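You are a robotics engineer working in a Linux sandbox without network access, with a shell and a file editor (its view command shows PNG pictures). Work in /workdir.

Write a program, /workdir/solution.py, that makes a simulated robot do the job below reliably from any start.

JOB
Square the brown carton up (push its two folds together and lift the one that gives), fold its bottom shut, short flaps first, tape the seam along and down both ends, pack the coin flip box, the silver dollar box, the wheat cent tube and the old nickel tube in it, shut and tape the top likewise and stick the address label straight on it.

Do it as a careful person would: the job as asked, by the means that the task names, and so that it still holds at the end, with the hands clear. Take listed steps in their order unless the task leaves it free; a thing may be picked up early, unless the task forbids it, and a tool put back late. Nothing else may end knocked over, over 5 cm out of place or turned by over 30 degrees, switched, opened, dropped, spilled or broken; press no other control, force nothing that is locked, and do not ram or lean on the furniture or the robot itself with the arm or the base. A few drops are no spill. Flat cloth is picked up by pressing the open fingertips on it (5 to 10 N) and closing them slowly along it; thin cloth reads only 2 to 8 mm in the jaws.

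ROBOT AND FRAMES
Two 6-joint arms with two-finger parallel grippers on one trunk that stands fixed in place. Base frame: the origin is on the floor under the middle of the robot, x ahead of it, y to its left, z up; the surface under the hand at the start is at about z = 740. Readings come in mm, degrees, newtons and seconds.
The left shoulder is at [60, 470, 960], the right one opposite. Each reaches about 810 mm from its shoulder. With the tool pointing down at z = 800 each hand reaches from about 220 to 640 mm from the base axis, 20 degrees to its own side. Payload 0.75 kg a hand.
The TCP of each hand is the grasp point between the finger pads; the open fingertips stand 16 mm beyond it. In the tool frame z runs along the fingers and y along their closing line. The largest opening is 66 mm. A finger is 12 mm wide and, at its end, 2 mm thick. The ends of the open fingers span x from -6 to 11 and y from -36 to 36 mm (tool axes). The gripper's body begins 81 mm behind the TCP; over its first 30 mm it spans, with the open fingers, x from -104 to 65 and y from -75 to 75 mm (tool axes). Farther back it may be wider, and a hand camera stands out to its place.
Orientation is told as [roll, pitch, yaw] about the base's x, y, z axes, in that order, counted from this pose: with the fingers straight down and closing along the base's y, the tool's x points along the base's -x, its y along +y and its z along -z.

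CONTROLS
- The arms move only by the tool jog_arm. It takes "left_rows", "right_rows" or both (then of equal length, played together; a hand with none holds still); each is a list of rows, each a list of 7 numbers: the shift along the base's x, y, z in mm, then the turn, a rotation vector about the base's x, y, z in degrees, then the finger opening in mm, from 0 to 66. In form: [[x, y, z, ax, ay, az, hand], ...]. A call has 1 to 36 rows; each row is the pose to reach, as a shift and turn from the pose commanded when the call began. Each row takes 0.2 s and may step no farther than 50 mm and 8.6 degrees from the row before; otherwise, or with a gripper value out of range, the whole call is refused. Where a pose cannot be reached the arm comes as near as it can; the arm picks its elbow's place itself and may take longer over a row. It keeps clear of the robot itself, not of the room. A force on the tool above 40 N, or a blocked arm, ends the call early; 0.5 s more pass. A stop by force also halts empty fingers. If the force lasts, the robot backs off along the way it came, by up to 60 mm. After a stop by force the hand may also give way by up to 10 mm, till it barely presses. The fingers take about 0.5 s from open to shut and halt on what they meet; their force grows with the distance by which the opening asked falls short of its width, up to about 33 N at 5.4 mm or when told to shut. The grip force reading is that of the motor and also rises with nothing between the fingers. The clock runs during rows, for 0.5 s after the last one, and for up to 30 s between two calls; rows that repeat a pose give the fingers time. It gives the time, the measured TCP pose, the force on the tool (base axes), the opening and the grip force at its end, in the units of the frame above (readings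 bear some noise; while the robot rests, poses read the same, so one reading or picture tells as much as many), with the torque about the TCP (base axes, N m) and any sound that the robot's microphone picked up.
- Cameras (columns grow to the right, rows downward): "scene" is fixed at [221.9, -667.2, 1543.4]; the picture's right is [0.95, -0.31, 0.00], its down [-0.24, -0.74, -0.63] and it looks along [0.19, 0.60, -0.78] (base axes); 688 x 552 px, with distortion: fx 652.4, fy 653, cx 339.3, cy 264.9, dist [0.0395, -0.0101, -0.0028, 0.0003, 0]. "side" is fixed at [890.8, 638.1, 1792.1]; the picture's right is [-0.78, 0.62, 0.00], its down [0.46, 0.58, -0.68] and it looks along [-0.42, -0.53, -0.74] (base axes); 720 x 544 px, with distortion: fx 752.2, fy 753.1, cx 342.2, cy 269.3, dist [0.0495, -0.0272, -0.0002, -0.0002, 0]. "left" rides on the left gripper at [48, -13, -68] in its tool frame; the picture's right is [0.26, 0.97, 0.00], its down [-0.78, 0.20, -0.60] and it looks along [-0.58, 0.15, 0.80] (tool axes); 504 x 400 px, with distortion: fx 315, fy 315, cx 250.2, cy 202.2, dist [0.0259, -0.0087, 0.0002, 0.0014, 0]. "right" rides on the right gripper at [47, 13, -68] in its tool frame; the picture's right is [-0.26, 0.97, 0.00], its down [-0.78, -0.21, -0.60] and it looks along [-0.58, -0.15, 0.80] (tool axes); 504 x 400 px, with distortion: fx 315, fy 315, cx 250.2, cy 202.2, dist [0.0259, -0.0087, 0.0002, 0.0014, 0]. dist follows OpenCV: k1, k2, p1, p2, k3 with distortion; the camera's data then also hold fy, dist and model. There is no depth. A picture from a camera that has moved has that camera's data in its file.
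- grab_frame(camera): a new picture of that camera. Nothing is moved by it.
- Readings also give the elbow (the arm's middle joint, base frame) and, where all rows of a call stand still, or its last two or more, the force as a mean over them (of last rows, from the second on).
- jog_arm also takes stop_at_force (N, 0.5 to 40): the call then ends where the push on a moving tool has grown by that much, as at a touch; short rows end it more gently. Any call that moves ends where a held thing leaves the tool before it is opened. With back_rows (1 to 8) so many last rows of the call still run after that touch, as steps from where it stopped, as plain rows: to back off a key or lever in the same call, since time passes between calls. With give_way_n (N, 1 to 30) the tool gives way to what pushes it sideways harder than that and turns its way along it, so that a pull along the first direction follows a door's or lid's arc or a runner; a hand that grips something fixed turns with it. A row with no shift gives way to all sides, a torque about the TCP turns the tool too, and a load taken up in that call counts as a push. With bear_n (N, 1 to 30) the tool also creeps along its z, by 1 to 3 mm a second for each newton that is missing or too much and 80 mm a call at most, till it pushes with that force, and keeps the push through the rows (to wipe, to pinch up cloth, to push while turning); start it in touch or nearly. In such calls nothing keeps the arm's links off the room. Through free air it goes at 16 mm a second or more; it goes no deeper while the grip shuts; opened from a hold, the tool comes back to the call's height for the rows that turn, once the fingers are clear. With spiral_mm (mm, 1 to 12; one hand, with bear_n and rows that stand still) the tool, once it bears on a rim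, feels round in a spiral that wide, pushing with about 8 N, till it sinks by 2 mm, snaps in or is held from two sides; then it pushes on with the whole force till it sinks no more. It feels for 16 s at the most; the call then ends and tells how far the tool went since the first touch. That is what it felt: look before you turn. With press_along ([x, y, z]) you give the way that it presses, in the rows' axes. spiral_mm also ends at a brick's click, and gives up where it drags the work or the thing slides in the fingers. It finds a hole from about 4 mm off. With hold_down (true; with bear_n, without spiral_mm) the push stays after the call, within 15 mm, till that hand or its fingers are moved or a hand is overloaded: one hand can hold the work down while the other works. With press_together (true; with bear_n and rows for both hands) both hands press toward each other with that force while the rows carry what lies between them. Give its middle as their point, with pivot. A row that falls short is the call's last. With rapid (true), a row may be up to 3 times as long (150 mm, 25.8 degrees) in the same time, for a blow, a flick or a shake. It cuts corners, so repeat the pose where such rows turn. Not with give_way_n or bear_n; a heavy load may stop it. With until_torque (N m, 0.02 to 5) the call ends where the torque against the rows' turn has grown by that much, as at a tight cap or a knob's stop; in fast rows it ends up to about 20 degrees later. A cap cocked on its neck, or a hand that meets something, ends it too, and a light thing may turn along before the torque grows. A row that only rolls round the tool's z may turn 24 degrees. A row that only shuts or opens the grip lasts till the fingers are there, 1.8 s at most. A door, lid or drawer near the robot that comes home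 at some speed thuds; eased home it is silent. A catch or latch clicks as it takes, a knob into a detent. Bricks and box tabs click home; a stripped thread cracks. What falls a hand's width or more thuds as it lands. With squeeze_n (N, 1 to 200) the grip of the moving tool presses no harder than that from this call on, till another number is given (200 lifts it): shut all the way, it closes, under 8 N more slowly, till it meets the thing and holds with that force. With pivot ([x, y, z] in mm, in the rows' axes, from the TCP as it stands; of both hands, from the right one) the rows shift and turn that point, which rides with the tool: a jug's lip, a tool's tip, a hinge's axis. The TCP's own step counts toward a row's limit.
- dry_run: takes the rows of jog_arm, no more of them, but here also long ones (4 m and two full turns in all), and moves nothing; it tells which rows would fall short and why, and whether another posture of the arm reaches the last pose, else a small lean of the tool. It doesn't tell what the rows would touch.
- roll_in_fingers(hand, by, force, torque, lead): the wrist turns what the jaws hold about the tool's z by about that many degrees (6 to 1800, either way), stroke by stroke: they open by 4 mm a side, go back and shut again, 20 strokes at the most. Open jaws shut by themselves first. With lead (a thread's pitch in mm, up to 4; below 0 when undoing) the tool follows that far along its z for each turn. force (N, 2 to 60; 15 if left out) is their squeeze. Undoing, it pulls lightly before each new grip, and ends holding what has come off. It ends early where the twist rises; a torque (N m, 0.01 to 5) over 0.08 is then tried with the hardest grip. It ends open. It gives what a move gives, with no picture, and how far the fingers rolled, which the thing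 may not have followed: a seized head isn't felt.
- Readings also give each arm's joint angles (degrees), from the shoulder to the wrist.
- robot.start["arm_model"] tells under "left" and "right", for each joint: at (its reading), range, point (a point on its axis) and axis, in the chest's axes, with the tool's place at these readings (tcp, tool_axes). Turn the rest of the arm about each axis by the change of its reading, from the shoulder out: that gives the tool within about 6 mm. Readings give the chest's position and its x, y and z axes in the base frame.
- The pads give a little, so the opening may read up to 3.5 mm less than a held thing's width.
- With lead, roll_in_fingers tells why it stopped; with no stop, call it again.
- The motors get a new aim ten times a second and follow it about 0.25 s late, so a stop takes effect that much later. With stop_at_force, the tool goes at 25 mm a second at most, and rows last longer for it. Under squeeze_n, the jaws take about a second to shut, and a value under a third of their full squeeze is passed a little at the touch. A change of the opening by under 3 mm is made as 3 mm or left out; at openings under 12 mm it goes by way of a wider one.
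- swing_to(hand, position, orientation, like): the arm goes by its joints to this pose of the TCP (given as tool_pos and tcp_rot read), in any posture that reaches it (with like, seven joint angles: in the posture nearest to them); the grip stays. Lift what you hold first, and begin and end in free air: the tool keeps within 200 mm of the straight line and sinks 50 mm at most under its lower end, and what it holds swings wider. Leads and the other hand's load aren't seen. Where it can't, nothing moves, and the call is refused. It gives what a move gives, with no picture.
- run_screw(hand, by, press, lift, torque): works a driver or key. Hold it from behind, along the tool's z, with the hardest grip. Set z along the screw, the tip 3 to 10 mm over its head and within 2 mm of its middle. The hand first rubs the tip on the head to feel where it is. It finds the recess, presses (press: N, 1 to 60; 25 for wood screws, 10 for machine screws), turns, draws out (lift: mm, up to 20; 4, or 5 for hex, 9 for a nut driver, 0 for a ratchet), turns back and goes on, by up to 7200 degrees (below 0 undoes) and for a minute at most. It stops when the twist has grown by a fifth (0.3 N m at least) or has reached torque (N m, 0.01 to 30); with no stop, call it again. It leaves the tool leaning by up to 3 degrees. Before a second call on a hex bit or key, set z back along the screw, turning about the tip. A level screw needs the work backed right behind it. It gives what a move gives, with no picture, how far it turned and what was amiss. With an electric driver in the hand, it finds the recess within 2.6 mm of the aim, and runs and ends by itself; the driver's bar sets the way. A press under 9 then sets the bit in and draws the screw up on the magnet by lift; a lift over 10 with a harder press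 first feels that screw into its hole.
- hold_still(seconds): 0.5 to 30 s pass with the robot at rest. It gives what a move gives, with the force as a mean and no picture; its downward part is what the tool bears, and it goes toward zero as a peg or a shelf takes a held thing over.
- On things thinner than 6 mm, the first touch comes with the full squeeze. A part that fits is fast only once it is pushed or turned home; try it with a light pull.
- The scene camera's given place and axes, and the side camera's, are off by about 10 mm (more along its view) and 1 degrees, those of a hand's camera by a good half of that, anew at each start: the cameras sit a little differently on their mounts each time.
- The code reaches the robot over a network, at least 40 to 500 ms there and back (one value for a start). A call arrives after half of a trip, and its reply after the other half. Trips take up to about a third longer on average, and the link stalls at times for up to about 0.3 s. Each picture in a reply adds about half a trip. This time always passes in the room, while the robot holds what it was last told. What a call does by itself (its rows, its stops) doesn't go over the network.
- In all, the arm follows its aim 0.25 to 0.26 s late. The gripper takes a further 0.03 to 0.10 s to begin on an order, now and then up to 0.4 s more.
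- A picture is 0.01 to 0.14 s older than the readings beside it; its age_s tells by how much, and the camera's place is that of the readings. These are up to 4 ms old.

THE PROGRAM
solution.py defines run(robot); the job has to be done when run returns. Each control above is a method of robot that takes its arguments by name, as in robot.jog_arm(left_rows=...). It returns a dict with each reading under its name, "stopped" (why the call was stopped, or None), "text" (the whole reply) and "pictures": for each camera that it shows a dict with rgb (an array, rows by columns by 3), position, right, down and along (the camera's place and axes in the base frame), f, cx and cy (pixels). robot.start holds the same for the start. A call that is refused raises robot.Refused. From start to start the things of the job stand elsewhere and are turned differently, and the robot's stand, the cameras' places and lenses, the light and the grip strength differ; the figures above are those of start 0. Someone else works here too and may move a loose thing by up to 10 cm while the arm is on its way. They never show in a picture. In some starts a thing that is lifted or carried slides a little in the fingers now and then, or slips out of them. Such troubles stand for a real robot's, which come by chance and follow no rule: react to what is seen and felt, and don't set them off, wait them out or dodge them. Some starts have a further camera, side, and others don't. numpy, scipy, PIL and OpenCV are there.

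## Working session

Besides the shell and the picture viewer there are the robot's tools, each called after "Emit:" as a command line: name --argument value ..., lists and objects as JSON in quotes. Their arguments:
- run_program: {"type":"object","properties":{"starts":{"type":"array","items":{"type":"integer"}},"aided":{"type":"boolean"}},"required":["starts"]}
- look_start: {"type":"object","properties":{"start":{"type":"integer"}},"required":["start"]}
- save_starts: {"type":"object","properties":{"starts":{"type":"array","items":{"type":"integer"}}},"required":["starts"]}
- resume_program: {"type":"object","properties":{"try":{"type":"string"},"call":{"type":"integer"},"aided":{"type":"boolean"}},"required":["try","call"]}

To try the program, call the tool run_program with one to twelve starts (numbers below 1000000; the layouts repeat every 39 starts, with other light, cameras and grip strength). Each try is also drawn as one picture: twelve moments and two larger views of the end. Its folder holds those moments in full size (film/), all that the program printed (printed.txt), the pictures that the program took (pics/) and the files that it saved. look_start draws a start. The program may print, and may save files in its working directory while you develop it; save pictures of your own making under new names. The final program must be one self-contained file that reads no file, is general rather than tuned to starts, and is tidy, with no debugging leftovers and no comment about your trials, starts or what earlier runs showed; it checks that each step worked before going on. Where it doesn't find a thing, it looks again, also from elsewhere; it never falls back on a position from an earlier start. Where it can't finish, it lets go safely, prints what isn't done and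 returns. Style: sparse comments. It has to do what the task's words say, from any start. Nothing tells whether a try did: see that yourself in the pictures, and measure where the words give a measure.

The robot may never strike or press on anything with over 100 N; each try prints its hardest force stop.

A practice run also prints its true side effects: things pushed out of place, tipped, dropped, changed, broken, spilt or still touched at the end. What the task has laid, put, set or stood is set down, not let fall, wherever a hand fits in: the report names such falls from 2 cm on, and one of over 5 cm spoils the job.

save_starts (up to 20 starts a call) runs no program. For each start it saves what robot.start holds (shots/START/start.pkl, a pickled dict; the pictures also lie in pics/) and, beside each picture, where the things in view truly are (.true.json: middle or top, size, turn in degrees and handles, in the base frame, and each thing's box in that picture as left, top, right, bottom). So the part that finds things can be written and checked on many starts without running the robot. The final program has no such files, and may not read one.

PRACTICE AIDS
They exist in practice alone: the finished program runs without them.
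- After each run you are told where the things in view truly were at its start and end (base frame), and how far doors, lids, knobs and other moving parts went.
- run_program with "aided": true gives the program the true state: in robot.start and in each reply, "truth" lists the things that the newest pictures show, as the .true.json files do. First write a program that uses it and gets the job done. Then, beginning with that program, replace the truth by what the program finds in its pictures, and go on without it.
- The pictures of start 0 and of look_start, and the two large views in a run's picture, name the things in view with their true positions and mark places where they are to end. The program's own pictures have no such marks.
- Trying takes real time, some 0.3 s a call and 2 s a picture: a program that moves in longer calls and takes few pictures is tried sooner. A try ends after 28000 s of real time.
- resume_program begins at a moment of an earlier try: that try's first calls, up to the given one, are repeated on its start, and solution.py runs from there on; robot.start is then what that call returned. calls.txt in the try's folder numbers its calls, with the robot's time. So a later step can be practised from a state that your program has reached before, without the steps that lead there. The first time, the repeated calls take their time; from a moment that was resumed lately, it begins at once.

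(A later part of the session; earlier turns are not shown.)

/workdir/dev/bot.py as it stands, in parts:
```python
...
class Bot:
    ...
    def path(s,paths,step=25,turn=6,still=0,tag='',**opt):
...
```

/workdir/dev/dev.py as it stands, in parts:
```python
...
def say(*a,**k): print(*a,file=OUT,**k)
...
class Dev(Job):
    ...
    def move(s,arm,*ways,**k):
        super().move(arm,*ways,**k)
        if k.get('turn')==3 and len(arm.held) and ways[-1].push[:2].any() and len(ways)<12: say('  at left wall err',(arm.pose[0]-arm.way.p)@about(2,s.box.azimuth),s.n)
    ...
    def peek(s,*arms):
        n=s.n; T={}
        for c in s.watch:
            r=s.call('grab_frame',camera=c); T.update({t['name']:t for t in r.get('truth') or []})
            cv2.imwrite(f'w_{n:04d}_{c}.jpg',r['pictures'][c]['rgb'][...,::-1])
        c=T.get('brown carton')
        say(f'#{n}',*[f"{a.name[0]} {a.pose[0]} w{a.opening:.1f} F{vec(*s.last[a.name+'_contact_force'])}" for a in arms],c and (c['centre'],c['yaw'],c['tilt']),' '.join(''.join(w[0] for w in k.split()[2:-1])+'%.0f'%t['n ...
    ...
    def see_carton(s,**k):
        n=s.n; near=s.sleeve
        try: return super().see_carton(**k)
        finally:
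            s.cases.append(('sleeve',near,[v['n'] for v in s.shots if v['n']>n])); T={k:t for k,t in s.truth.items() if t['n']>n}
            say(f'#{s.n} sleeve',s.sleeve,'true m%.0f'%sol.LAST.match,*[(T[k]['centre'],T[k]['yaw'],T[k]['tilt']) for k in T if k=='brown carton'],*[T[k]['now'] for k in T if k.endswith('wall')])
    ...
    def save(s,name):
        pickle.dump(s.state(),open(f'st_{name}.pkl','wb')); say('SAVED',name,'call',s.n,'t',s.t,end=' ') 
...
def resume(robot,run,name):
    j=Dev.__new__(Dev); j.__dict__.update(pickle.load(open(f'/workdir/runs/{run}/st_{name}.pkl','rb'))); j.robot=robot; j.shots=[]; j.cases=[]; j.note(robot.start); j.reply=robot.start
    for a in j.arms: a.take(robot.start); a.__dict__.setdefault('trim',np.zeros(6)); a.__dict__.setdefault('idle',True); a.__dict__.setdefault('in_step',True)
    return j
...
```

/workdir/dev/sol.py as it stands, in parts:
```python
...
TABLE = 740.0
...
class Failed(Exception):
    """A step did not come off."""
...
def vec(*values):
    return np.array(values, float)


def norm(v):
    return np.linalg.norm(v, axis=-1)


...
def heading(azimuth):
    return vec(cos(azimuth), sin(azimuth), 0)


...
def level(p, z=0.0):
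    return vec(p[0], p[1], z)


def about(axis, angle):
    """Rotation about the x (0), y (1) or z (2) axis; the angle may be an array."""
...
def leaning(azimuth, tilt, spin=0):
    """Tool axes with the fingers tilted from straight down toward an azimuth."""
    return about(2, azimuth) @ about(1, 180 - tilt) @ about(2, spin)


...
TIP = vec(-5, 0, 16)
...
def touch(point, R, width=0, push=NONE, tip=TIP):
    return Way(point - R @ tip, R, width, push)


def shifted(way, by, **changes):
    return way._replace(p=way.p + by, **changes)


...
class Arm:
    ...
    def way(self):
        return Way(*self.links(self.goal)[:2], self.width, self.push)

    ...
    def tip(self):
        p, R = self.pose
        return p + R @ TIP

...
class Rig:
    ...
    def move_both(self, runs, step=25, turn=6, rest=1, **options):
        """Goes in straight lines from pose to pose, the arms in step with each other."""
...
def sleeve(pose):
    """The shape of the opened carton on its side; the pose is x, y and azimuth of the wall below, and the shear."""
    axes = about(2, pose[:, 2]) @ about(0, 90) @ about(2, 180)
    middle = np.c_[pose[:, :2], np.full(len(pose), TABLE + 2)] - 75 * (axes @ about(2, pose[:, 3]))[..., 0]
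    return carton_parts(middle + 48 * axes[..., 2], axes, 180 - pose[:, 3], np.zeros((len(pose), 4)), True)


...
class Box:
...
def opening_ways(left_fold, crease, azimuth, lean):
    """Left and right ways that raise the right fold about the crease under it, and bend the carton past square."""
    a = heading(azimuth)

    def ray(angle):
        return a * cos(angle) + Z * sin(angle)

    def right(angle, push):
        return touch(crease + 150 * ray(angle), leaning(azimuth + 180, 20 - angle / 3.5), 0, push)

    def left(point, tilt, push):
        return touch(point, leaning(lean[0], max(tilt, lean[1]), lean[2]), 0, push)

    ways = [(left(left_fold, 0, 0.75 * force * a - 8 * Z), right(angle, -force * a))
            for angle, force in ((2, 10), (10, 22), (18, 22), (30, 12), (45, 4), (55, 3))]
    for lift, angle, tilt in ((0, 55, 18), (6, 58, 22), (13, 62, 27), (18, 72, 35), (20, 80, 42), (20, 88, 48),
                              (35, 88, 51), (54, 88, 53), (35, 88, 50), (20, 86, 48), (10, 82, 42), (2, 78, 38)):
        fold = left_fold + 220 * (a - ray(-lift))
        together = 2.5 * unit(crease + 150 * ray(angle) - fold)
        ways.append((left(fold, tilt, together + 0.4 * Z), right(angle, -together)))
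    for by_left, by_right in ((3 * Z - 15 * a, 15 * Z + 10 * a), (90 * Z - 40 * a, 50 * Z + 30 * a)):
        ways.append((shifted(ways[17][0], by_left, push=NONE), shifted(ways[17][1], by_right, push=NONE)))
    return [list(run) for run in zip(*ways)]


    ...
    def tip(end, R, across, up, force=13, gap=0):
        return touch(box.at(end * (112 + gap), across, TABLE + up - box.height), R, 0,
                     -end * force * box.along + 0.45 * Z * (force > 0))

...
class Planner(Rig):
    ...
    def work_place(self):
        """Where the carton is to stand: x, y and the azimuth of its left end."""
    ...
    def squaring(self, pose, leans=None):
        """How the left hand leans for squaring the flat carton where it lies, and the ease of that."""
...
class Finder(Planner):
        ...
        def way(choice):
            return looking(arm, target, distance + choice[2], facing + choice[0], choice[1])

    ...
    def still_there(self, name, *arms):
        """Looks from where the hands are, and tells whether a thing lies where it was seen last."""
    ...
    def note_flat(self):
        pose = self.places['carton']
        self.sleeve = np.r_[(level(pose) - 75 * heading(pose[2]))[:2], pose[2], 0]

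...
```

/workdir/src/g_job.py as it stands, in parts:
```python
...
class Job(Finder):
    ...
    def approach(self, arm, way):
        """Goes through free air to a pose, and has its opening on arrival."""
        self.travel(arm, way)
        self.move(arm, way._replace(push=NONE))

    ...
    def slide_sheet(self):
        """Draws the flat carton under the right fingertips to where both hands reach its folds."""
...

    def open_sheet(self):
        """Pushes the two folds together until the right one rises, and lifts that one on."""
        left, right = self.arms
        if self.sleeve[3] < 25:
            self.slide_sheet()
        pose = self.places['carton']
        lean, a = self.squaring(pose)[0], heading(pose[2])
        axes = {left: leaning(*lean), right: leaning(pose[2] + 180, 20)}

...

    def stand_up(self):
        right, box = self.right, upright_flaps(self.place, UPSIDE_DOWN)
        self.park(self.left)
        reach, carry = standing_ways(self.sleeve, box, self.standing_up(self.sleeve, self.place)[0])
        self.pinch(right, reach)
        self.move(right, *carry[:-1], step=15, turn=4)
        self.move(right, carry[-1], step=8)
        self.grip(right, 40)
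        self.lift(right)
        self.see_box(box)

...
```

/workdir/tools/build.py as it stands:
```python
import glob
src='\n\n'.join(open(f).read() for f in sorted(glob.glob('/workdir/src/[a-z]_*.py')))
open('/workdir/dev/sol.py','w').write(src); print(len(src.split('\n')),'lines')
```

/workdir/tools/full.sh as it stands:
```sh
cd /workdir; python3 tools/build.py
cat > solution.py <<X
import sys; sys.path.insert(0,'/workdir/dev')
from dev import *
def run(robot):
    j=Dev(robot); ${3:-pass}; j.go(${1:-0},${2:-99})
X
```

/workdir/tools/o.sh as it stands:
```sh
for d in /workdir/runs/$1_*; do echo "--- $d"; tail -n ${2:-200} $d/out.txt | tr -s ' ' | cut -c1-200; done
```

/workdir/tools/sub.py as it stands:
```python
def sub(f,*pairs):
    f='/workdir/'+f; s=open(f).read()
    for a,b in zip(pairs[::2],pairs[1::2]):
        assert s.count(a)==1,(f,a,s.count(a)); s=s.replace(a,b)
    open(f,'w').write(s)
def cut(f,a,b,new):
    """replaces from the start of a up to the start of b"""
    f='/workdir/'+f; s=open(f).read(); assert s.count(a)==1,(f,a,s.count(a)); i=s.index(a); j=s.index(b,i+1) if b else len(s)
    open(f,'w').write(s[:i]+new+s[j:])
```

```bash
cd /workdir && python3 - <<'E'
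import sys; sys.path.insert(0,'tools')
from sub import sub,cut
cut('src/g_job.py',"    def open_sheet(self):","    def stand_up(self):",'''    def beside_folds(self, lean, up, press=0):
        pose = self.places['carton']
        return {arm: [touch(level(pose, TABLE + up) + out * heading(pose[2]), R, 0, -press * Z)]
                for arm, out, R in ((self.left, -195, leaning(*lean)), (self.right, 199, leaning(pose[2] + 180, 20)))}

    def buckle(self, lean, up):
        """Pushes the folds together, the right fingertip so far up; tells where the crease is that the right fold rose about."""
        left, right, pose = self.left, self.right, self.places['carton']
        a = heading(pose[2])
        self.move_both(self.beside_folds(lean, 4), step=8)
        self.move_both(self.beside_folds(lean, 3, 6), rest=2)
        z0 = right.tip[2]
        fold = level(pose, right.tip[2] + up) + 185 * a
        self.move(right, *[touch(fold + out * a + over * Z, right.way.R, 0, -push * a)
                           for out, over, push in ((12, 2, 0), (4, 0, 0), (-12, 0, 2))], step=5)
        say('  buckle', np.round(vec(*lean) - (pose[2], 0, 0)), up, 'real %.1f' % (right.tip[2] - z0), end=' ')
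        crease = right.tip - 150 * a - 5 * Z
        runs = opening_ways(left.way.p + left.way.R @ TIP, crease, pose[2], lean)
        self.move_both({arm: run[:6] for arm, run in zip(self.arms, runs)}, step=10)
        say('  opened', right.tip - crease, left.tip - (left.way.p + left.way.R @ TIP))
        if norm(right.pose[0] - right.way.p) < 20:
            return crease
        self.move_both({left: [runs[0][0]._replace(push=-8 * Z)], right: [shifted(runs[1][0], 3 * Z, push=-2 * a)]}, step=12)

    def open_sheet(self):
        """Pushes the two folds together until the right one rises, and lifts that one on."""
        if self.sleeve[3] < 25:
            self.slide_sheet()
        lean = self.squaring(self.places['carton'])[0]
        for arm, ways in self.beside_folds(lean, 90).items():
            self.approach(arm, ways[0])
        if not self.sleeve[3] and not self.still_there('carton', *self.arms):
            raise Failed('the flat carton has been moved')
        self.move_both(self.beside_folds(lean, 20))
        for up in (3.5, 2.5, 4.5):
            crease = self.buckle(lean, up)
            if crease is not None:
                break
        else:
            raise Failed('neither fold gives')
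        azimuth = self.places['carton'][2]
        runs = opening_ways(self.left.tip, crease, azimuth, lean)
        self.move_both({arm: run[6:14] for arm, run in zip(self.arms, runs)}, step=12, rest=5)
        self.move_both({arm: run[14:] for arm, run in zip(self.arms, runs)}, step=12)
        self.sleeve = np.r_[(crease - 110 * heading(azimuth))[:2], azimuth, 90]
        self.see_carton()

''')
E
python3 tools/build.py; cat > solution.py <<'E'
import sys; sys.path.insert(0,'/workdir/dev')
from dev import *
def run(robot):
    j=resume(robot,'088_start44','0'); j.place=j.work_place()[0]; j.note_flat(); j.slide_sheet()
    lean=j.squaring(j.places['carton'])[0]
    for arm, ways in j.beside_folds(lean, 90).items(): j.approach(arm, ways[0])
    j.still_there('carton', *j.arms); j.move_both(j.beside_folds(lean, 20)); j.lean=lean; j.save('a')
    for up in (0.5,1.5,2.5,3.5):
        if j.buckle(lean,up) is not None: break
E
```

```text
2314 lines
```

Emit:
resume_program --try "088_start44" --call 48 --aided true

```text
start 44: the program ran to its end; ended at 168 s after 35 calls; force stops 0; side effects: swap carton right is still touched; swap carton back is still touched; swap carton left is still touched; picture: runs/089_start44/film.png
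truly, at the start (base frame, mm): brown carton middle [471.0, -133.0, 742.0], turned -94.0 degrees; coin flip box middle [474.0, 116.0, 768.0], turned -88.0 degrees; brown carton inside top [429.0, -130.0, 818.0], turned -94.0 degrees; silver dollar box middle [382.0, 113.0, 761.0], turned -88.0 degrees; wheat cent tube middle [426.0, 258.0, 762.0], turned -88.0 degrees; old nickel tube middle [428.0, 198.0, 762.0], turned -88.0 degrees; address label middle [570.0, 165.0, 815.0], turned -85.0 degrees; brown carton front bottom flap middle [385.0, -127.0, 742.0], turned to 0.0 degrees (shut 90.0, open 0.0); brown carton left bottom flap middle [392.0, -92.0, 748.0], turned to 0.0 degrees (shut 90.0, open 0.0); brown carton back bottom flap middle [374.0, -276.0, 751.0], turned to 0.0 degrees (shut 90.0, open 0.0); goods board middle [428.0, 176.0, 744.0], turned -88.0 degrees; brown carton left wall middle [474.0, -98.0, 748.0], turned to 2.0 degrees (shut 90.0, open 0.0); brown carton right bottom flap middle [375.0, -312.0, 744.0], turned to -0.0 degrees (shut 90.0, open 0.0); brown carton back wall middle [460.0, -283.0, 751.0], turned to 178.0 degrees (shut 90.0, open 0.0); brown carton right wall middle [458.0, -318.0, 744.0], turned to 2.0 degrees (shut 90.0, open 0.0); brown carton left top flap middle [556.0, -104.0, 748.0], turned to 0.0 degrees (shut 90.0, open 0.0)
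truly, at the end (base frame, mm): brown carton middle [466.0, -118.0, 742.0], turned -95.0 degrees; coin flip box middle [474.0, 116.0, 768.0], turned -88.0 degrees; silver dollar box middle [382.0, 113.0, 761.0], turned -88.0 degrees; wheat cent tube middle [426.0, 258.0, 762.0], turned -88.0 degrees; old nickel tube middle [428.0, 198.0, 762.0], turned -88.0 degrees; address label middle [570.0, 165.0, 815.0], turned -85.0 degrees; brown carton left wall middle [472.0, -51.0, 806.0], turned to 53.8 degrees (shut 90.0, open 0.0); brown carton right wall middle [453.0, -273.0, 804.0], turned to 53.8 degrees (shut 90.0, open 0.0); brown carton left bottom flap middle [390.0, -44.0, 806.0], turned to 0.0 degrees (shut 90.0, open 0.0); brown carton left top flap middle [554.0, -58.0, 806.0], turned to 0.0 degrees (shut 90.0, open 0.0); brown carton back wall middle [459.0, -206.0, 867.0], turned to 126.2 degrees (shut 90.0, open 0.0); brown carton right bottom flap middle [371.0, -266.0, 804.0], turned to -0.0 degrees (shut 90.0, open 0.0); brown carton right top flap middle [535.0, -280.0, 803.0], turned to -0.0 degrees (shut 90.0, open 0.0); brown carton back bottom flap middle [373.0, -199.0, 868.0], turned to 0.0 degrees (shut 90.0, open 0.0); brown carton front bottom flap middle [380.0, -111.0, 743.0], turned to 0.1 degrees (shut 90.0, open 0.0); brown carton back top flap middle [545.0, -213.0, 867.0], turned to 0.0 degrees (shut 90.0, open 0.0)
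truly, parts that move: brown carton front bottom flap turns from 90 (shut) to 0 (open) degrees: 0 at the start, 0 to 0.1 on the way, 0.1 at the end; brown carton left bottom flap turns from 90 (shut) to 0 (open) degrees: 0 at the start, 0 to 0 on the way, 0 at the end; brown carton back bottom flap turns from 90 (shut) to 0 (open) degrees: 0 at the start, 0 to 0 on the way, 0 at the end; brown carton left wall turns from 90 (shut) to 0 (open) degrees: 2 at the start, 2 to 53.8 on the way, 53.8 at the end; brown carton right bottom flap turns from 90 (shut) to 0 (open) degrees: -0 at the start, -0 to -0 on the way, -0 at the end; brown carton back wall turns from 90 (shut) to 0 (open) degrees: 178 at the start, 126.2 to 178 on the way, 126.2 at the end; brown carton right wall turns from 90 (shut) to 0 (open) degrees: 2 at the start, 2 to 53.8 on the way, 53.8 at the end; brown carton left top flap turns from 90 (shut) to 0 (open) degrees: 0 at the start, 0 to 0 on the way, 0 at the end
```

```bash
cd /workdir && sh tools/o.sh 089
```

```text
--- /workdir/runs/089_start44
#53 carton [ 461.9 -207.2 -95.2] m17 err [-3.8 0.6 -1.2] 
#60 carton [ 447.4 -207.7 -94.5] m18 err [-6. 1. 0.5] 
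#68 carton [ 449. -207.2 -94.5] m17 err [-4.5 1.5 0.5] 
SAVED a call 69 t 129.7 buckle [30. 18. 13.] 0.5 real 0.3 opened [ 7. -126.7 126.9] [ 0.1 -0.3 2.4]
 buckle [30. 18. 13.] 1.5 real 1.2 opened [ 6.1 -125.7 125.9] [3.5 2.5 2.3]
 buckle [30. 18. 13.] 2.5 real 2.4 opened [ -6.8 -86.7 123.3] [4.8 3.4 2.2]
```

```bash
cd /workdir && cat > solution.py <<'E'
import sys; sys.path.insert(0,'/workdir/dev')
from dev import *
import sol,inspect
def force(F):
    src=inspect.getsource(opening_ways).replace('(2, 10), (10, 22), (18, 22), (30, 12), (45, 4), (55, 3)',f'(2, 8), (10, {F}), (18, {F}), (24, {F/2}), (27, 3), (30, 2)')
    exec(src,sol.__dict__); say('F',F)
def run(robot):
    j=resume(robot,'089_start44','a'); lean=j.lean
    for F,ups in ((9,(6.5,5.5,4.5,3.5)),(13,(6.5,5.5,3.5,4.5)),(17,(6.5,5.5,3.5,4.5))):
        force(F)
        for up in ups:
            c=j.buckle(lean,up); j.watch=('scene',); j.peek(j.right); j.watch=()
            if j.truth['brown carton left wall']['now']>10: return
            if c is not None:
                a=heading(j.places['carton'][2]); R=leaning(j.places['carton'][2]+180,20)
                j.move_both({j.left:[j.left.way._replace(push=-8*Z)],j.right:[touch(c+160*a+30*Z,R,0)]},step=12)
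                j.move(j.right,*j.beside_folds(lean,20)[j.right])
E
```

```text
(no output)
```

Emit:
resume_program --try "089_start44" --call 69 --aided true

```text
start 44: the program ran to its end; ended at 197 s after 40 calls; force stops 0; side effects: swap carton right is still touched; swap carton back is still touched; swap carton left is still touched; picture: runs/090_start44/film.png
truly, at the start (base frame, mm): brown carton middle [471.0, -133.0, 742.0], turned -94.0 degrees; coin flip box middle [474.0, 116.0, 768.0], turned -88.0 degrees; brown carton inside top [429.0, -130.0, 818.0], turned -94.0 degrees; silver dollar box middle [382.0, 113.0, 761.0], turned -88.0 degrees; wheat cent tube middle [426.0, 258.0, 762.0], turned -88.0 degrees; old nickel tube middle [428.0, 198.0, 762.0], turned -88.0 degrees; address label middle [570.0, 165.0, 815.0], turned -85.0 degrees; brown carton front bottom flap middle [385.0, -127.0, 742.0], turned to 0.0 degrees (shut 90.0, open 0.0); brown carton left bottom flap middle [392.0, -92.0, 748.0], turned to 0.0 degrees (shut 90.0, open 0.0); brown carton back bottom flap middle [374.0, -276.0, 751.0], turned to 0.0 degrees (shut 90.0, open 0.0); goods board middle [428.0, 176.0, 744.0], turned -88.0 degrees; brown carton left wall middle [474.0, -98.0, 748.0], turned to 2.0 degrees (shut 90.0, open 0.0); brown carton right bottom flap middle [375.0, -312.0, 744.0], turned to -0.0 degrees (shut 90.0, open 0.0); brown carton back wall middle [460.0, -283.0, 751.0], turned to 178.0 degrees (shut 90.0, open 0.0); brown carton right wall middle [458.0, -318.0, 744.0], turned to 2.0 degrees (shut 90.0, open 0.0); brown carton left top flap middle [556.0, -104.0, 748.0], turned to 0.0 degrees (shut 90.0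, open 0.0)
truly, at the end (base frame, mm): brown carton middle [462.0, -124.0, 747.0], turned -94.0 degrees; coin flip box middle [474.0, 116.0, 768.0], turned -88.0 degrees; brown carton inside top [420.0, -118.0, 824.0], turned -94.0 degrees; silver dollar box middle [382.0, 113.0, 761.0], turned -88.0 degrees; wheat cent tube middle [426.0, 258.0, 762.0], turned -88.0 degrees; old nickel tube middle [428.0, 198.0, 762.0], turned -88.0 degrees; address label middle [570.0, 165.0, 815.0], turned -85.0 degrees; brown carton left wall middle [464.0, -82.0, 777.0], turned to 22.2 degrees (shut 90.0, open 0.0); brown carton right wall middle [450.0, -303.0, 784.0], turned to 22.2 degrees (shut 90.0, open 0.0); brown carton left bottom flap middle [382.0, -76.0, 777.0], turned to 0.2 degrees (shut 90.0, open 0.0); brown carton left top flap middle [547.0, -87.0, 777.0], turned to 0.2 degrees (shut 90.0, open 0.0); brown carton back wall middle [453.0, -260.0, 814.0], turned to 157.8 degrees (shut 90.0, open 0.0); brown carton right bottom flap middle [368.0, -297.0, 784.0], turned to 0.0 degrees (shut 90.0, open 0.0); brown carton right top flap middle [533.0, -308.0, 784.0], turned to -0.0 degrees (shut 90.0, open 0.0); red tape gun middle [486.0, -481.0, 769.0], turned -8.0 degrees; brown carton front bottom flap middle [375.0, -119.0, 747.0], turned to 0.0 degrees (shut 90.0, open 0.0)
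truly, parts that move: brown carton front bottom flap turns from 90 (shut) to 0 (open) degrees: 0 at the start, 0 to 0.1 on the way, 0 at the end; brown carton left bottom flap turns from 90 (shut) to 0 (open) degrees: 0 at the start, 0 to 0.2 on the way, 0.2 at the end; brown carton back bottom flap turns from 90 (shut) to 0 (open) degrees: 0 at the start, 0 to 0.4 on the way, 0.4 at the end; brown carton left wall turns from 90 (shut) to 0 (open) degrees: 2 at the start, 2 to 22.2 on the way, 22.2 at the end; brown carton right bottom flap turns from 90 (shut) to 0 (open) degrees: -0 at the start, -0.1 to 0.2 on the way, 0 at the end; brown carton back wall turns from 90 (shut) to 0 (open) degrees: 178 at the start, 157.8 to 178 on the way, 157.8 at the end; brown carton right wall turns from 90 (shut) to 0 (open) degrees: 2 at the start, 2 to 22.2 on the way, 22.2 at the end; brown carton left top flap turns from 90 (shut) to 0 (open) degrees: 0 at the start, 0 to 0.2 on the way, 0.2 at the end
```

```bash
cd /workdir && sh tools/o.sh 090
```

```text
--- /workdir/runs/090_start44
F 9
 buckle [30. 18. 13.] 6.5 real 6.0 opened [ -8.4 -141. 74.9] [-0.7 -1.4 2.4]
#73 r [ 435.6 -376.7 834.3] w0.0 F[-0.8 -7.4 -2.4] ([463.0, -119.0, 763.0], -94.0, 11) l2 r2 lb0 rb0 lt0 b178 rt-0 fb0
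 buckle [30. 18. 13.] 5.5 real 5.5 opened [ -9.4 -141.2 74.1] [-0.6 -1.4 2.3]
#80 r [ 434.9 -376.9 833. ] w0.0 F[-1.5 -7.3 -3. ] ([463.0, -119.0, 763.0], -94.0, 11) l2 r2 lb0 rb0 lt0 b178 rt0 fb0
 buckle [30. 18. 13.] 4.5 real 4.6 opened [ -8.4 -141.6 74.4] [-0.5 -1.5 2.3]
#87 r [ 437.2 -377.3 832.6] w0.0 F[-0.8 -5. -1.9] ([464.0, -119.0, 762.0], -94.0, 11) l2 r2 lb0 rb0 lt0 b178 rt0 fb0
 buckle [30. 18. 13.] 3.5 real 3.7 opened [ -7.8 -142. 74. ] [-0.6 -1.6 2.4]
#94 r [ 436.1 -377.6 831.2] w0.0 F[-1.1 -6.3 -1.3] ([463.0, -120.0, 762.0], -94.0, 11) l2 r2 lb0 rb0 lt0 b178 rt-0 fb0
F 13
 buckle [30. 18. 13.] 6.5 real 5.9 opened [ -11.6 -125.7 74.2] [-2.8 -5.2 2.3]
#101 r [ 433.1 -361.8 833.9] w0.0 F[-0.2 0.4 -3.2] ([462.0, -125.0, 742.0], -94.0, 0) l2 r2 lb0 lt0 b178 rb0 rt-0 fb0 bb0
 buckle [30. 18. 13.] 5.5 real 5.0 opened [ -10.1 -135.7 73.3] [-2.7 -4.3 2.2]
#108 r [ 434.9 -374.3 831.8] w0.0 F[-0.3 -4.3 -4.2] ([462.0, -124.0, 747.0], -94.0, 3) l22 r22 lb0 lt0 b158 rb0 rt-0 fb0
```

```bash
cd /workdir && sed -i 's/for up in (3.5, 2.5, 4.5):/for up in (4, 3, 5):/' src/g_job.py && sh tools/full.sh
```

```text
2314 lines
```

Emit:
run_program --starts '[47,53]' --aided true

```text
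start 47: the program ran to its end; ended at 1422 s after 616 calls; force stops 0; side effects: none; picture: runs/091_start47/film.png
truly, at the start (base frame, mm): brown carton middle [461.0, -106.0, 742.0], turned -85.0 degrees; coin flip box middle [324.0, 237.0, 768.0], turned 81.0 degrees; brown carton inside top [419.0, -110.0, 818.0], turned -85.0 degrees; silver dollar box middle [415.0, 222.0, 761.0], turned 81.0 degrees; wheat cent tube middle [344.0, 88.0, 762.0], turned 81.0 degrees; old nickel tube middle [354.0, 147.0, 762.0], turned 81.0 degrees; address label middle [526.0, 208.0, 815.0], turned -99.0 degrees; brown carton left bottom flap middle [375.0, -79.0, 748.0], turned to 0.0 degrees (shut 90.0, open 0.0); brown carton front bottom flap middle [375.0, -114.0, 742.0], turned to 0.0 degrees (shut 90.0, open 0.0); brown carton left wall middle [457.0, -71.0, 748.0], turned to 2.0 degrees (shut 90.0, open 0.0); brown carton back bottom flap middle [389.0, -263.0, 751.0], turned to 0.0 degrees (shut 90.0, open 0.0); goods board middle [358.0, 168.0, 744.0], turned 81.0 degrees; brown carton left top flap middle [539.0, -63.0, 748.0], turned to 0.0 degrees (shut 90.0, open 0.0); brown carton front top flap middle [547.0, -98.0, 742.0], turned to 0.0 degrees (shut 90.0, open 0.0); brown carton back wall middle [475.0, -255.0, 751.0], turned to 178.0 degrees (shut 90.0, open 0.0); brown carton right bottom flap middle [396.0, -298.0, 744.0], turned to -0.0 degrees (shut 90.0, open 0.0)
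truly, at the end (base frame, mm): brown carton middle [379.0, -215.0, 790.0], turned 126.0 degrees; address label middle [424.0, -184.0, 840.0], turned -143.0 degrees; red tape gun middle [477.0, -478.0, 769.0], turned 9.0 degrees; brown carton left top flap middle [484.0, -229.0, 834.0], turned to 90.0 degrees (shut 90.0, open 0.0); brown carton front top flap middle [409.0, -193.0, 838.0], turned to 90.3 degrees (shut 90.0, open 0.0); brown carton left wall middle [507.0, -259.0, 790.0], turned to 89.6 degrees (shut 90.0, open 0.0); label feeder middle [552.0, 203.0, 777.0], turned -99.0 degrees; goods board middle [358.0, 169.0, 744.0], turned 81.0 degrees
truly, parts that move: brown carton left bottom flap turns from 90 (shut) to 0 (open) degrees: 0 at the start, -3.3 to 154.9 on the way, 89.7 at the end; brown carton front bottom flap turns from 90 (shut) to 0 (open) degrees: 0 at the start, -1.3 to 90.3 on the way, 90 at the end; brown carton left wall turns from 90 (shut) to 0 (open) degrees: 2 at the start, 2 to 135 on the way, 89.6 at the end; brown carton back bottom flap turns from 90 (shut) to 0 (open) degrees: 0 at the start, -1.6 to 90.4 on the way, 90 at the end; brown carton left top flap turns from 90 (shut) to 0 (open) degrees: 0 at the start, -2.9 to 139.4 on the way, 90 at the end; brown carton front top flap turns from 90 (shut) to 0 (open) degrees: 0 at the start, 0 to 90.5 on the way, 90.3 at the end; brown carton back wall turns from 90 (shut) to 0 (open) degrees: 178 at the start, 45 to 178 on the way, 90.4 at the end; brown carton right bottom flap turns from 90 (shut) to 0 (open) degrees: -0 at the start, -1.5 to 156 on the way, 89.7 at the end

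start 53: the program ran to its end; ended at 1290 s after 587 calls; force stops 1, the hardest at 49 N; side effects: none; picture: runs/091_start53/film.png
truly, at the start (base frame, mm): brown carton middle [419.0, -78.0, 742.0], turned -97.0 degrees; coin flip box middle [429.0, 286.0, 768.0], turned 1.0 degrees; brown carton inside top [377.0, -73.0, 818.0], turned -97.0 degrees; silver dollar box middle [431.0, 194.0, 761.0], turned 1.0 degrees; wheat cent tube middle [286.0, 240.0, 762.0], turned 1.0 degrees; old nickel tube middle [346.0, 241.0, 762.0], turned 1.0 degrees; address label middle [559.0, 157.0, 815.0], turned -107.0 degrees; goods board middle [368.0, 241.0, 744.0], turned 1.0 degrees; brown carton left bottom flap middle [341.0, -34.0, 748.0], turned to 0.0 degrees (shut 90.0, open 0.0); brown carton front bottom flap middle [333.0, -68.0, 742.0], turned to 0.0 degrees (shut 90.0, open 0.0); brown carton left wall middle [423.0, -44.0, 748.0], turned to 2.0 degrees (shut 90.0, open 0.0); brown carton back bottom flap middle [315.0, -217.0, 751.0], turned to 0.0 degrees (shut 90.0, open 0.0); label feeder middle [583.0, 150.0, 777.0], turned -107.0 degrees; brown carton right bottom flap middle [315.0, -252.0, 744.0], turned to -0.0 degrees (shut 90.0, open 0.0); brown carton back wall middle [401.0, -227.0, 751.0], turned to 178.0 degrees (shut 90.0, open 0.0); brown carton left top flap middle [505.0, -54.0, 748.0], turned to 0.0 degrees (shut 90.0, open 0.0)
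truly, at the end (base frame, mm): brown carton middle [384.0, -211.0, 790.0], turned 125.0 degrees; address label middle [428.0, -177.0, 840.0], turned -145.0 degrees; red tape gun middle [417.0, -493.0, 769.0], turned 13.0 degrees; brown carton left top flap middle [489.0, -226.0, 834.0], turned to 90.0 degrees (shut 90.0, open 0.0); brown carton front top flap middle [415.0, -189.0, 838.0], turned to 90.3 degrees (shut 90.0, open 0.0); goods board middle [368.0, 241.0, 744.0], turned 1.0 degrees; brown carton left wall middle [511.0, -257.0, 790.0], turned to 89.5 degrees (shut 90.0, open 0.0)
truly, parts that move: brown carton left bottom flap turns from 90 (shut) to 0 (open) degrees: 0 at the start, -0.4 to 157.3 on the way, 89.7 at the end; brown carton front bottom flap turns from 90 (shut) to 0 (open) degrees: 0 at the start, -2 to 90.4 on the way, 90 at the end; brown carton left wall turns from 90 (shut) to 0 (open) degrees: 2 at the start, 2 to 135 on the way, 89.5 at the end; brown carton back bottom flap turns from 90 (shut) to 0 (open) degrees: 0 at the start, -1.6 to 90.4 on the way, 90 at the end; brown carton right bottom flap turns from 90 (shut) to 0 (open) degrees: -0 at the start, -1.8 to 155.3 on the way, 89.7 at the end; brown carton back wall turns from 90 (shut) to 0 (open) degrees: 178 at the start, 45 to 178 on the way, 90.5 at the end; brown carton left top flap turns from 90 (shut) to 0 (open) degrees: 0 at the start, -8.1 to 139.7 on the way, 90 at the end; brown carton right wall turns from 90 (shut) to 0 (open) degrees: 2 at the start, 2 to 135 on the way, 89.5 at the end
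```

```bash
cd /workdir && sh tools/o.sh 091
```

```text
--- /workdir/runs/091_start47
#48 table edge [224.2 -0.4 -0.1] m61 err 
#48 leaflet [ 643.3 -192.1 11.8] m49 err [-3.7 -2.4 -0.2] 
#48 carton [ 466.3 -181.2 -84.6] m16 err [-1.2 -0.5 0.4] 
#48 gun [ 377. -500.6 1.9] m43 err [-1. -0.6 0.9] 
#48 feeder [525.4 207.8 -10. ] m49 err [-0.6 -0.2 -1. ] 
#48 board [356.9 169.6 80.4] m40 err [-1.1 1.6 -0.6] 
#48 old nickel tube [352.6 147.8 -8.9 746.7 85. 28. 28. ] m39 err [-1.4 0.8 0.1 -1.3] 
#48 wheat cent tube [343. 89.3 -9.3 747.2 85. 28. 28. ] m27 err [-1. 1.3 -0.3 -0.8] 
#48 coin flip box [324.2 237.8 80.8 747.9 70. 54. 40. ] m47 err [ 0.2 0.8 -0.2 -0.1] 
#48 silver dollar box [415.2 222.6 81.3 747.6 54. 54. 26. ] m38 err [ 0.2 0.6 0.3 -0.4] 
SAVED 0 call 48 t 96.0 == 0 survey done, real 128
#53 carton [ 465.8 -181.3 -84.7] m20 err [-1.7 -0.6 0.3] 
#60 carton [ 470.4 -149.5 -85.7] m19 err [-2.1 -0.8 -0.7] 
#68 carton [ 468. -148.1 -85.2] m16 err [-4.5 0.6 -0.2] 
 buckle [15. 18. 13.] 4 real 3.7 opened [ 7.3 -85.7 124.6] [-0.3 0.7 2.3]
#82 sleeve [465.2 -64.6 -84.9 80.7] true m16 ([467.0, -67.0, 742.0], -85.0, 0) 80.5 99.5 80.5
#99 box [ 430.4 -159.3 127.7 99.4 -1.3 -3.9 -1.5 -4. ] m20 true l0(-1,-3,0) r0(3,-3,0) n0(1,-1,0) f0(1,-5,0)
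SAVED 1 call 99 t 258.0 == 1 square_up done, real 140
#120 box [ 422.9 -147.8 128.6 92.7 -2.2 60.3 -3.4 -3.4] m22 true l-1(-1,-2,0) r62(3,-3,0) n-1(3,-1,0) f0(-1,-5,0)
#132 box [ 423.9 -147.4 128. 92.2 63.5 60.1 -1.1 -3.6] m24 true l65(-1,-2,0) r62(3,-4,0) n-1(2,-1,0) f-0(1,-5,0)
#136 STOP stopped in row 7 (right hand): the held thing left the tool; the commanded pose is now the measured one
#143 box [ 429.4 -157. 128.2 92.5 62.4 94.2 -2.3 -3.4] m24 true l65(-1,-2,0) r96(2,-4,0) n-1(1,-1,0) f-0(-0,-5,0)
#147 STOP stopped in row 6 (right hand): the held thing left the tool; the commanded pose is now the measured one
#154 box [ 422.7 -146.9 128.2 92.4 92. 85. -1.1 -3.1] m24 true l93(-1,-3,0) r87(2,-4,0) n-1(1,-1,0) f-0(-0,-5,0)
#182 box [ 419.2 -150.6 127.8 92.8 91.6 90.8 88.8 88.4] m26 true l90(-3,-5,0) r90(1,-4,0) n90(-1,-2,0) f90(-1,-6,0)
#187 gun [ 375.7 -502.3 1.4] m34 err [-2.3 -2.3 0.4] 
 grip r 23.5 9.8N grip r 21.8 32.1N gun in hand [-12.9 47.5] 36.31852
 true gun tilt (92, 0)
 heard 5 0
 at left wall err [ 2.3 1.5 -0. ] 203
 heard 10 0
 heard 10 1
#213 gun [ 388.9 -512.3 9.3] m40 err [-2.1 -2.3 0.3] 
#220 box [ 418.9 -148.2 127. 93.6 90. 90. 90. 90. ] m30 true l90(-0,-2,0) r90(4,-3,0) n90(4,-1,0) f90(-1,-5,0)
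 tape [nan nan nan nan]
 tape [83. 86. 84. 83. 85. 82. 83. 86. 84. 84. 83. 87. 89. 86. 85. 84. 87. 84. 86. 83. 85.]
 tape [98. 97. 92. 93.]
SAVED 2 call 220 t 557.5 == 2 close done, real 281
#235 roll 2 [ 424.9 -162.4 126.6 87.3 1. -5.8 -0.6 -3. ] m25 true l-0(2,-1,0) r0(6,-5,0) n1(4,-1,0) f0(4,-5,0)
SAVED 3 call 235 t 605.1 == 3 turn_over done, real 40
#240 old nickel tube [353. 148.4 -9.1 747.4 85. 28. 28. ] m39 err [-1. 1.4 -0.1 -0.6] 
 grip l 27.6 33.4N #255 old nickel tube [298.1 16.8 40.2 738.4 85. 28. 28. ] m33 err [-1.9 0.8 0.2 -1.6] 
#261 old nickel tube [269.4 -35.9 41.4 737.7 85. 28. 28. ] m27 err [-1.6 1.1 1.4 -2.3] 
 TROUBLE pack_good the old nickel tube is not between the fingers
#273 box [ 425.2 -162.3 126.7 87.4 0.8 -6.6 -1. -2.8] m24 true l-0(2,-1,0) r0(5,-5,0) n1(4,-0,0) f0(4,-4,0)
#279 old nickel tube [268.7 -35.6 40. 738.8 85. 28. 28. ] m19 err [-2.3 1.4 0. -1.2] 
 grip l 27.6 32.9N #294 old nickel tube [299. 17. 41. 738.6 85. 28. 28. ] m32 err [-2. -0. 0. -1.4] 
 grip r 27.6 33.0N #298 STOP stopped in row 4 (right hand): the held thing left the tool; the commanded pose is now the measured one
 TROUBLE pack_good the load has slipped out of the fingers
#310 box [ 425.1 -162.4 126.7 87.6 0.5 -4.3 -0.8 -2.5] m24 true l-0(2,-1,0) r0(5,-5,0) n1(4,-0,0) f0(3,-5,0)
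 shows old nickel tube [np.int64(0)]
#319 old nickel tube [414.9 29.4 -15.7 739. 85. 28. 28. ] m24 err [ -1.1 0.4 -88.7 -1. ] 
#324 old nickel tube [414.6 30.1 341.8 739.8 85. 28. 28. ] m25 err [-1.4 1.1 88.8 -0.2] 
 grip l 27.6 32.5N #342 old nickel tube [302. 17.4 42. 738.5 85. 28. 28. ] m42 err [ -1. 0.4 -89. -1.5] 
 grip r 27.6 33.2N check box [ 428.1 -163.6 127.8 90.4 -0.4 -2.8 -2.2 0. ] 20.387804
 shows old nickel tube [np.int64(28)]
#359 wheat cent tube [343.1 89.5 -8.2 746.8 85. 28. 28. ] m33 err [-0.9 1.5 0.8 -1.2] 
 grip l 27.4 32.6N #375 wheat cent tube [361.1 99.6 59.6 745.9 85. 28. 28. ] m38 err [-0.9 0.6 0.6 -2.1] 
 grip r 27.6 33.2N check box [ 428.2 -163.4 128.5 90.6 -1.3 -2.8 -1. -0.4] 19.26699
 shows wheat cent tube [np.int64(68)]
#393 coin flip box [323.6 238.4 80.3 747.2 70. 54. 40. ] m43 err [-0.4 1.4 -0.7 -0.8] 
 grip l 52.3 33.0N #409 coin flip box [281.1 19.3 60.4 740. 70. 54. 40. ] m49 err [-1.9 0.3 -0.6 0. ] 
 grip r 52.3 32.4N check box [ 427.9 -163. 129.5 90. -0.8 -3.2 -1.4 -0.7] 18.62683
 shows coin flip box [np.int64(312)]
#426 silver dollar box [414.4 223.9 80.5 748. 54. 54. 26. ] m36 err [-0.6 0.9 -0.5 -0. ] 
 grip l 53.0 32.9N #443 silver dollar box [321.1 18.4 148.8 739.8 54. 54. 26. ] m41 err [-0.9 -0.6 -2.2 -0.2] 
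 grip r 53.0 33.3N check box [ 428.3 -161.4 129.4 90. -0.3 -3.2 51.2 -0.3] 19.173367
 shows silver dollar box [np.int64(247)]
#463 box [ 425.8 -163.8 127.2 88.4 0. -4.7 -0.6 -4.4] m20 true l-0(0,-2,0) r0(4,-4,0) n1(3,-1,0) f-1(1,-5,0)
SAVED 4 call 463 t 1050.1 == 4 pack done, real 363
#475 box [ 425. -164.1 126.9 89.1 -0.2 58.8 0.9 -4.9] m21 true l-0(0,-2,0) r61(4,-5,0) n1(4,-1,0) f-1(-0,-5,0)
#487 box [ 425.1 -165. 127.3 87.8 61.7 59.3 0.8 -4.4] m23 true l63(-0,-4,0) r61(3,-5,0) n1(1,-2,0) f-1(1,-5,0)
#497 box [ 427. -167.9 127.4 87.4 61.8 81.1 1.2 -5.2] m26 true l63(-0,-2,0) r83(4,-5,0) n1(1,-2,0) f-1(1,-6,0)
#507 box [ 425.2 -166.7 127.4 87.5 81.8 81.1 2.2 -5.6] m25 true l83(-1,-3,0) r83(4,-5,0) n1(1,-2,0) f-1(1,-6,0)
#526 Fl30 #527 Fl31 #528 Fl33 #529 Fl32 #531 Fl32 #534 box [ 428.3 -168.5 128.6 91.1 91. 93. 88.7 88.7] m28 true l92(-3,-4,0) r93(1,-5,0) n90(1,-2,0) f90(-3,-6,0)
#535 Fl30 #536 Fl29 #539 gun [ 391.3 -512.1 9.9] m38 err [ 0.3 -2.1 0.9] 
#540 Fl30 #541 Fl29 grip r 22.3 10.0N #542 Fl29 grip r 21.8 32.3N gun in hand [-11.1 44.9] 38.030304
 true gun tilt (89, 0)
 heard 6 0
#552 Fl31 at left wall err [2.3 2.4 1.5] 555
 heard 13 1
 heard 13 2
#565 gun [ 386. -510.6 8.7] m41 err [-1. -1.6 -0.3] 
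#572 box [ 437.9 -171.5 126.4 92.2 90. 90. 90. 90. ] m34 true l90(-2,-3,0) r90(2,-3,0) n90(4,-1,0) f90(-3,-5,0)
 tape [nan nan nan nan]
 tape [86. 82. 87. 81. 87. 84. 87. 87. 86. 80. 82. 88. 84. 85. 86. 84. 85. 83. 82. 82. 84.]
 tape [52. 47. 46. 48.]
SAVED 5 call 572 t 1324.0 == 5 close done, real 308
#578 feeder [525.4 207.8 -10. ] m46 err [-0.6 -0.2 -1. ] 
 label on feeder [np.float64(-12.5), np.float64(-24.666666666666668), np.float64(-13.166666666666666)]
 check box [ 438.4 -169.7 126.8 91.5 90. 90. 90. 90. ] 30.22488
#614 box [ 437.3 -170.7 126.2 91.9 90. 90. 90. 90. ] m21 true l90(-1,-3,0) r90(2,-4,0) n90(4,-2,0) f90(-3,-5,0)
 label -2.33548092451944 -21.070504664752473 1.2118223278741027 57.81022
SAVED 6 call 614 t 1412.7 == 6 label done, real 93
SAVED 7 call 616 t 1422.2 == 7 park done, real 7
doubts [] times {'swing_to': [6.0, 4.0, 6.0, 0.0], 'jog_arm': [419.0, 1063.0, 1416.0, 907.0], 'grab_frame': [191.0, 150.0, 0.0, 0.0]}
--- /workdir/runs/091_start53
#48 table edge [150.4 -0.1 -0.1] m32 err 
#48 leaflet [ 626.1 -208.6 10. ] m35 err [-2.3 -0.1 -0. ] 
#48 carton [ 408.7 -151.2 -97.3] m20 err [-1.1 1.2 -0.3] 
#48 gun [ 323.7 -529.1 13. ] m31 err [-0.3 2.9 -0. ] 
#48 feeder [556.5 160.6 -17.6] m48 err [-2.5 3.6 -0.6] 
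#48 board [365.9 244. 1.2] m33 err [-2.1 3. 0.2] 
#48 old nickel tube [343.7 244.4 91. 746.5 85. 28. 28. ] m36 err [-2.3 3.4 -0. -1.5] 
#48 wheat cent tube [283.8 243. 91.6 746.8 85. 28. 28. ] m23 err [-2.2 3. 0.6 -1.2] 
#48 coin flip box [427.2 288.9 182.2 747.1 70. 54. 40. ] m41 err [-1.8 2.9 1.2 -0.9] 
#48 silver dollar box [429.1 197. 1. 747.6 54. 54. 26. ] m41 err [-1.9 3. 0. -0.4] 
SAVED 0 call 48 t 86.5 == 0 survey done, real 125
#56 carton [ 409.2 -151.5 -97.3] m20 err [-0.7 0.9 -0.3] 
 buckle [ 30. 18. -40.] 4 real 4.4 opened [-11.2 -85.5 123.3] [3.3 1. 3.9]
#69 sleeve [421.1 -75.9 -95.1 81.3] true m16 ([423.0, -77.0, 742.0], -95.0, 0) 79.5 100.5 79.5
#86 box [ 432.5 -160.7 126.1 98.5 -2.9 -0.2 0.3 -3.2] m19 true l-0(0,-0,0) r1(4,-2,0) n0(1,1,0) f0(3,-3,0)
SAVED 1 call 86 t 204.6 == 1 square_up done, real 92
#107 box [ 427.5 -152.7 125.6 92. -3.3 63.1 0.8 -4.7] m23 true l-1(2,1,0) r66(6,-4,0) n-0(4,1,0) f0(2,-3,0)
#118 box [ 426.9 -151.2 125.2 91.7 61. 62.9 -0.4 -4.2] m26 true l65(2,1,0) r66(5,-2,0) n-1(3,1,0) f-0(4,-3,0)
#122 STOP stopped in row 6 (right hand): the held thing left the tool; the commanded pose is now the measured one
#129 box [ 419.1 -141.3 125.2 91.6 99. 62.3 -0.2 -4.4] m24 true l102(2,-0,0) r66(6,-2,0) n-1(4,-0,0) f-0(5,-3,0)
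#133 STOP stopped in row 6 (right hand): the held thing left the tool; the commanded pose is now the measured one
#140 box [ 425.4 -150.5 126.1 92.8 82.7 93.6 -0.3 -4.7] m27 true l86(2,-0,0) r98(6,-3,0) n-1(5,1,0) f-0(2,-3,0)
#167 box [ 425.1 -154.8 125.3 92.7 81.8 140.3 87. 86.3] m24 true l92(-1,-4,0) r91(2,-3,0) n90(2,-1,0) f90(1,-5,0)
#172 gun [ 324.4 -529.6 13.3] m33 err [0.4 2.4 0.3] 
 grip r 22.2 10.9N grip r 21.8 33.1N gun in hand [-7.3 42.7] 36.32161
 true gun tilt (88, 0)
 heard 6 1
 at left wall err [0.5 1.2 3.3] 188
 heard 12 1
 heard 12 2
#198 gun [ 330.3 -530. 14.1] m34 err [0.3 2. 0.1] 
#205 box [ 425.8 -152.5 124.4 93. 90. 90. 90. 90. ] m26 true l90(0,-0,0) r90(5,-2,0) n90(4,2,0) f90(0,-3,0)
 tape [2. 1. 2. 1.]
 tape [87. 87. 87. 85. 88. 89. 89. 87. 86. 87. 86. 86. 88. 87. 88. 90. 87. 90. 90. 87. 89.]
 tape [81. 78. 78. 71.]
#214 gun [ 330.5 -529.8 14.4] m33 err [0.5 2.2 0.4] 
 grip r 21.8 9.3N grip r 21.8 33.1N gun in hand [-11.2 42.6] 34.980675
 true gun tilt (87, 0)
 heard 5 0
 at left wall err [-0.4 -0.4 2.5] 230
 heard 9 0
 heard 9 1
#240 gun [ 328.8 -529.5 13.6] m33 err [-0.2 1.5 0.6] 
#247 box [ 426. -152.1 124.7 92. 90. 90. 90. 90. ] m26 true l90(1,-0,0) r90(5,-1,0) n90(3,2,0) f90(2,-2,0)
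 tape [36. 37. 34. 37.]
 tape [81. 83. 84. 84. 86. 89. 91. 88. 89. 86. 87. 89. 88. 87. 89. 88. 88. 89. 90. 88. 92.]
 tape [74. 74. 74. 76.]
SAVED 2 call 247 t 600.8 == 2 close done, real 400
#262 roll 2 [ 426.1 -159.2 125.7 87.7 -0.3 -2.8 2.1 -5.1] m22 true l-0(4,-1,0) r0(6,-5,0) n1(5,-1,0) f0(5,-5,0)
SAVED 3 call 262 t 645.7 == 3 turn_over done, real 40
#267 old nickel tube [342.8 244.1 90.9 747.3 85. 28. 28. ] m35 err [-3.2 3.1 -0.1 -0.7] 
 grip l 27.4 33.1N #281 old nickel tube [320.9 59.2 59.6 737.5 85. 28. 28. ] m18 err [-1.1 2.2 -0.4 -2.5] 
 grip r 27.4 33.2N check box [ 428.8 -158. 125.8 90.3 -0.3 17.7 0.4 -3. ] 20.131067
 shows old nickel tube [np.int64(96)]
#298 wheat cent tube [283.1 243.2 91.1 747.4 85. 28. 28. ] m29 err [-2.9 3.2 0.1 -0.6] 
 grip l 27.4 33.2N #312 wheat cent tube [313.9 62.3 58.6 744.3 85. 28. 28. ] m12 err [-7.1 7.3 -1.4 4.3] MISSED
#318 wheat cent tube [317.5 59. 60.2 742.9 85. 28. 28. ] m16 err [-3.5 4. 0.2 2.9] 
 TROUBLE pack_good the wheat cent tube has been moved
#331 box [ 426.6 -158.7 125.7 87.9 -0.5 -0.1 1.2 -6.3] m21 true l-0(4,-1,0) r0(7,-4,0) n1(6,-1,0) f-1(5,-4,0)
#337 wheat cent tube [319.7 57.6 59.2 736.5 85. 28. 28. ] m16 err [-1.3 2.6 -0.8 -3.5] 
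 grip r 27.4 33.2N check box [ 427.3 -158.1 125.4 88. 1.7 18.3 1.5 -5.4] 21.579678
 shows wheat cent tube [np.int64(71)]
#355 coin flip box [425.9 289.1 1.4 747.8 70. 54. 40. ] m43 err [-3.1 3.1 0.4 -0.2] 
 grip l 52.2 32.5N #369 coin flip box [322. 58.9 58.3 738.3 70. 54. 40. ] m24 err [-2. 1.9 -1.7 -1.7] 
 grip r 52.5 33.5N check box [ 427.2 -158.2 125.2 88.1 2.8 47.6 1.6 -6. ] 20.220873
 shows coin flip box [np.int64(302)]
#386 silver dollar box [428.5 197.6 1. 747.5 54. 54. 26. ] m36 err [-2.5 3.6 0. -0.5] 
 grip l 53.3 33.0N #400 silver dollar box [321.1 58.4 60.5 739.1 54. 54. 26. ] m23 err [-1.9 1.4 0.5 -0.9] 
 grip r 53.3 33.0N check box [ 426.6 -157.1 125.5 87.1 3.7 -20.1 1.3 -5. ] 20.76247
 shows silver dollar box [np.int64(253)]
#419 box [ 426.5 -158.9 125.6 87.8 -0.4 -17.8 1.2 -6.1] m20 true l-0(3,-1,0) r0(7,-5,0) n1(6,-1,0) f-1(5,-4,0)
SAVED 4 call 419 t 916.5 == 4 pack done, real 228
#422 Fr36 #423 STOP stopped in row 1 (right hand): the force on the tool passed its limit at 49 N (the readings are from after the stop); the commanded pose is now the me
 TROUBLE shut_short_flaps stopped in row 1 (right hand): the force on the tool passed its limit at 49 N (the readings are from after the stop); the commanded pose is now the measured one
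#436 box [ 426.7 -159.1 126.2 87.3 -1.1 -9.4 2.3 -6.4] m21 true l-0(3,-2,0) r-0(7,-5,0) n1(6,-1,0) f-1(5,-6,0)
#447 box [ 426.4 -158.6 125.9 88.6 -0.2 60.4 2.5 -6.1] m21 true l-0(3,-2,0) r64(7,-4,0) n1(6,-1,0) f-1(3,-4,0)
#459 box [ 427.2 -159.3 125.7 87.2 60.7 60.4 2.1 -6.3] m24 true l64(2,-1,0) r64(6,-4,0) n1(4,-0,0) f-1(3,-4,0)
#469 box [ 428.4 -162. 126.3 87.4 60.7 80.1 2.6 -6.1] m26 true l64(2,-2,0) r83(6,-4,0) n1(4,-1,0) f-1(5,-4,0)
#479 box [ 426.7 -160.4 126.3 87. 79.7 80.1 2.4 -6.1] m25 true l83(2,-2,0) r83(5,-4,0) n1(3,-1,0) f-1(5,-4,0)
#498 Fl30 #499 Fl30 #505 box [ 432.2 -161.5 127.8 90.5 45.1 -30.4 87.9 84.6] m24 true l93(2,-3,0) r94(6,-3,0) n91(5,-2,0) f90(2,-5,0)
#510 gun [ 329.7 -529.2 14.1] m33 err [0.7 1.8 1.1] 
 grip r 21.8 10.1N grip r 21.8 33.2N #515 Fl30 #517 Fl29 gun in hand [-6.4 42.5] 37.489246
 true gun tilt (87, 0)
 heard 6 0
#523 Fl31 #524 Fl31 #525 Fl30 #526 Fl30 at left wall err [-1.6 -0. 2.3] 526
 heard 13 1
#527 Fl30 heard 13 2
#528 Fl29 #536 gun [ 330.5 -529.5 14.1] m33 err [0.5 2.5 1.1] 
#543 box [ 443.6 -164.6 126.4 89.4 90. 90. 90. 90. ] m33 true l91(3,-1,0) r91(6,-1,0) n90(4,1,0) f90(5,-2,0)
 tape [36. 37. 39. 32.]
 tape [85. 87. 87. 83. 85. 89. 89. 88. 90. 88. 87. 91. 92. 90. 89. 90. 90. 88. 88. 88. 89.]
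 tape [70. 63. 69. 67.]
SAVED 5 call 543 t 1200.1 == 5 close done, real 331
#549 feeder [556.4 158.2 -16.9] m38 err [-2.6 1.2 0.1] 
 label on feeder [np.float64(-12.5), np.float64(-7.0), np.float64(-25.0)]
 check box [ 445.8 -167.4 125.9 91.3 90. 90. 90. 90. ] 26.743486
#585 box [ 442.3 -161.6 125.3 90.4 90. 90. 90. 90. ] m19 true l90(4,-1,0) r90(8,-1,0) n90(7,1,0) f90(5,-3,0)
 label -1.1401596606103117 -21.207295962667143 0.021674210387942594 58.68592
SAVED 6 call 585 t 1281.8 == 6 label done, real 84
SAVED 7 call 587 t 1290.4 == 7 park done, real 5
doubts [] times {'swing_to': [6.0, 3.0, 5.0, 0.0], 'jog_arm': [399.0, 1054.0, 1285.0, 912.0], 'grab_frame': [182.0, 125.0, 0.0, 0.0]}
```

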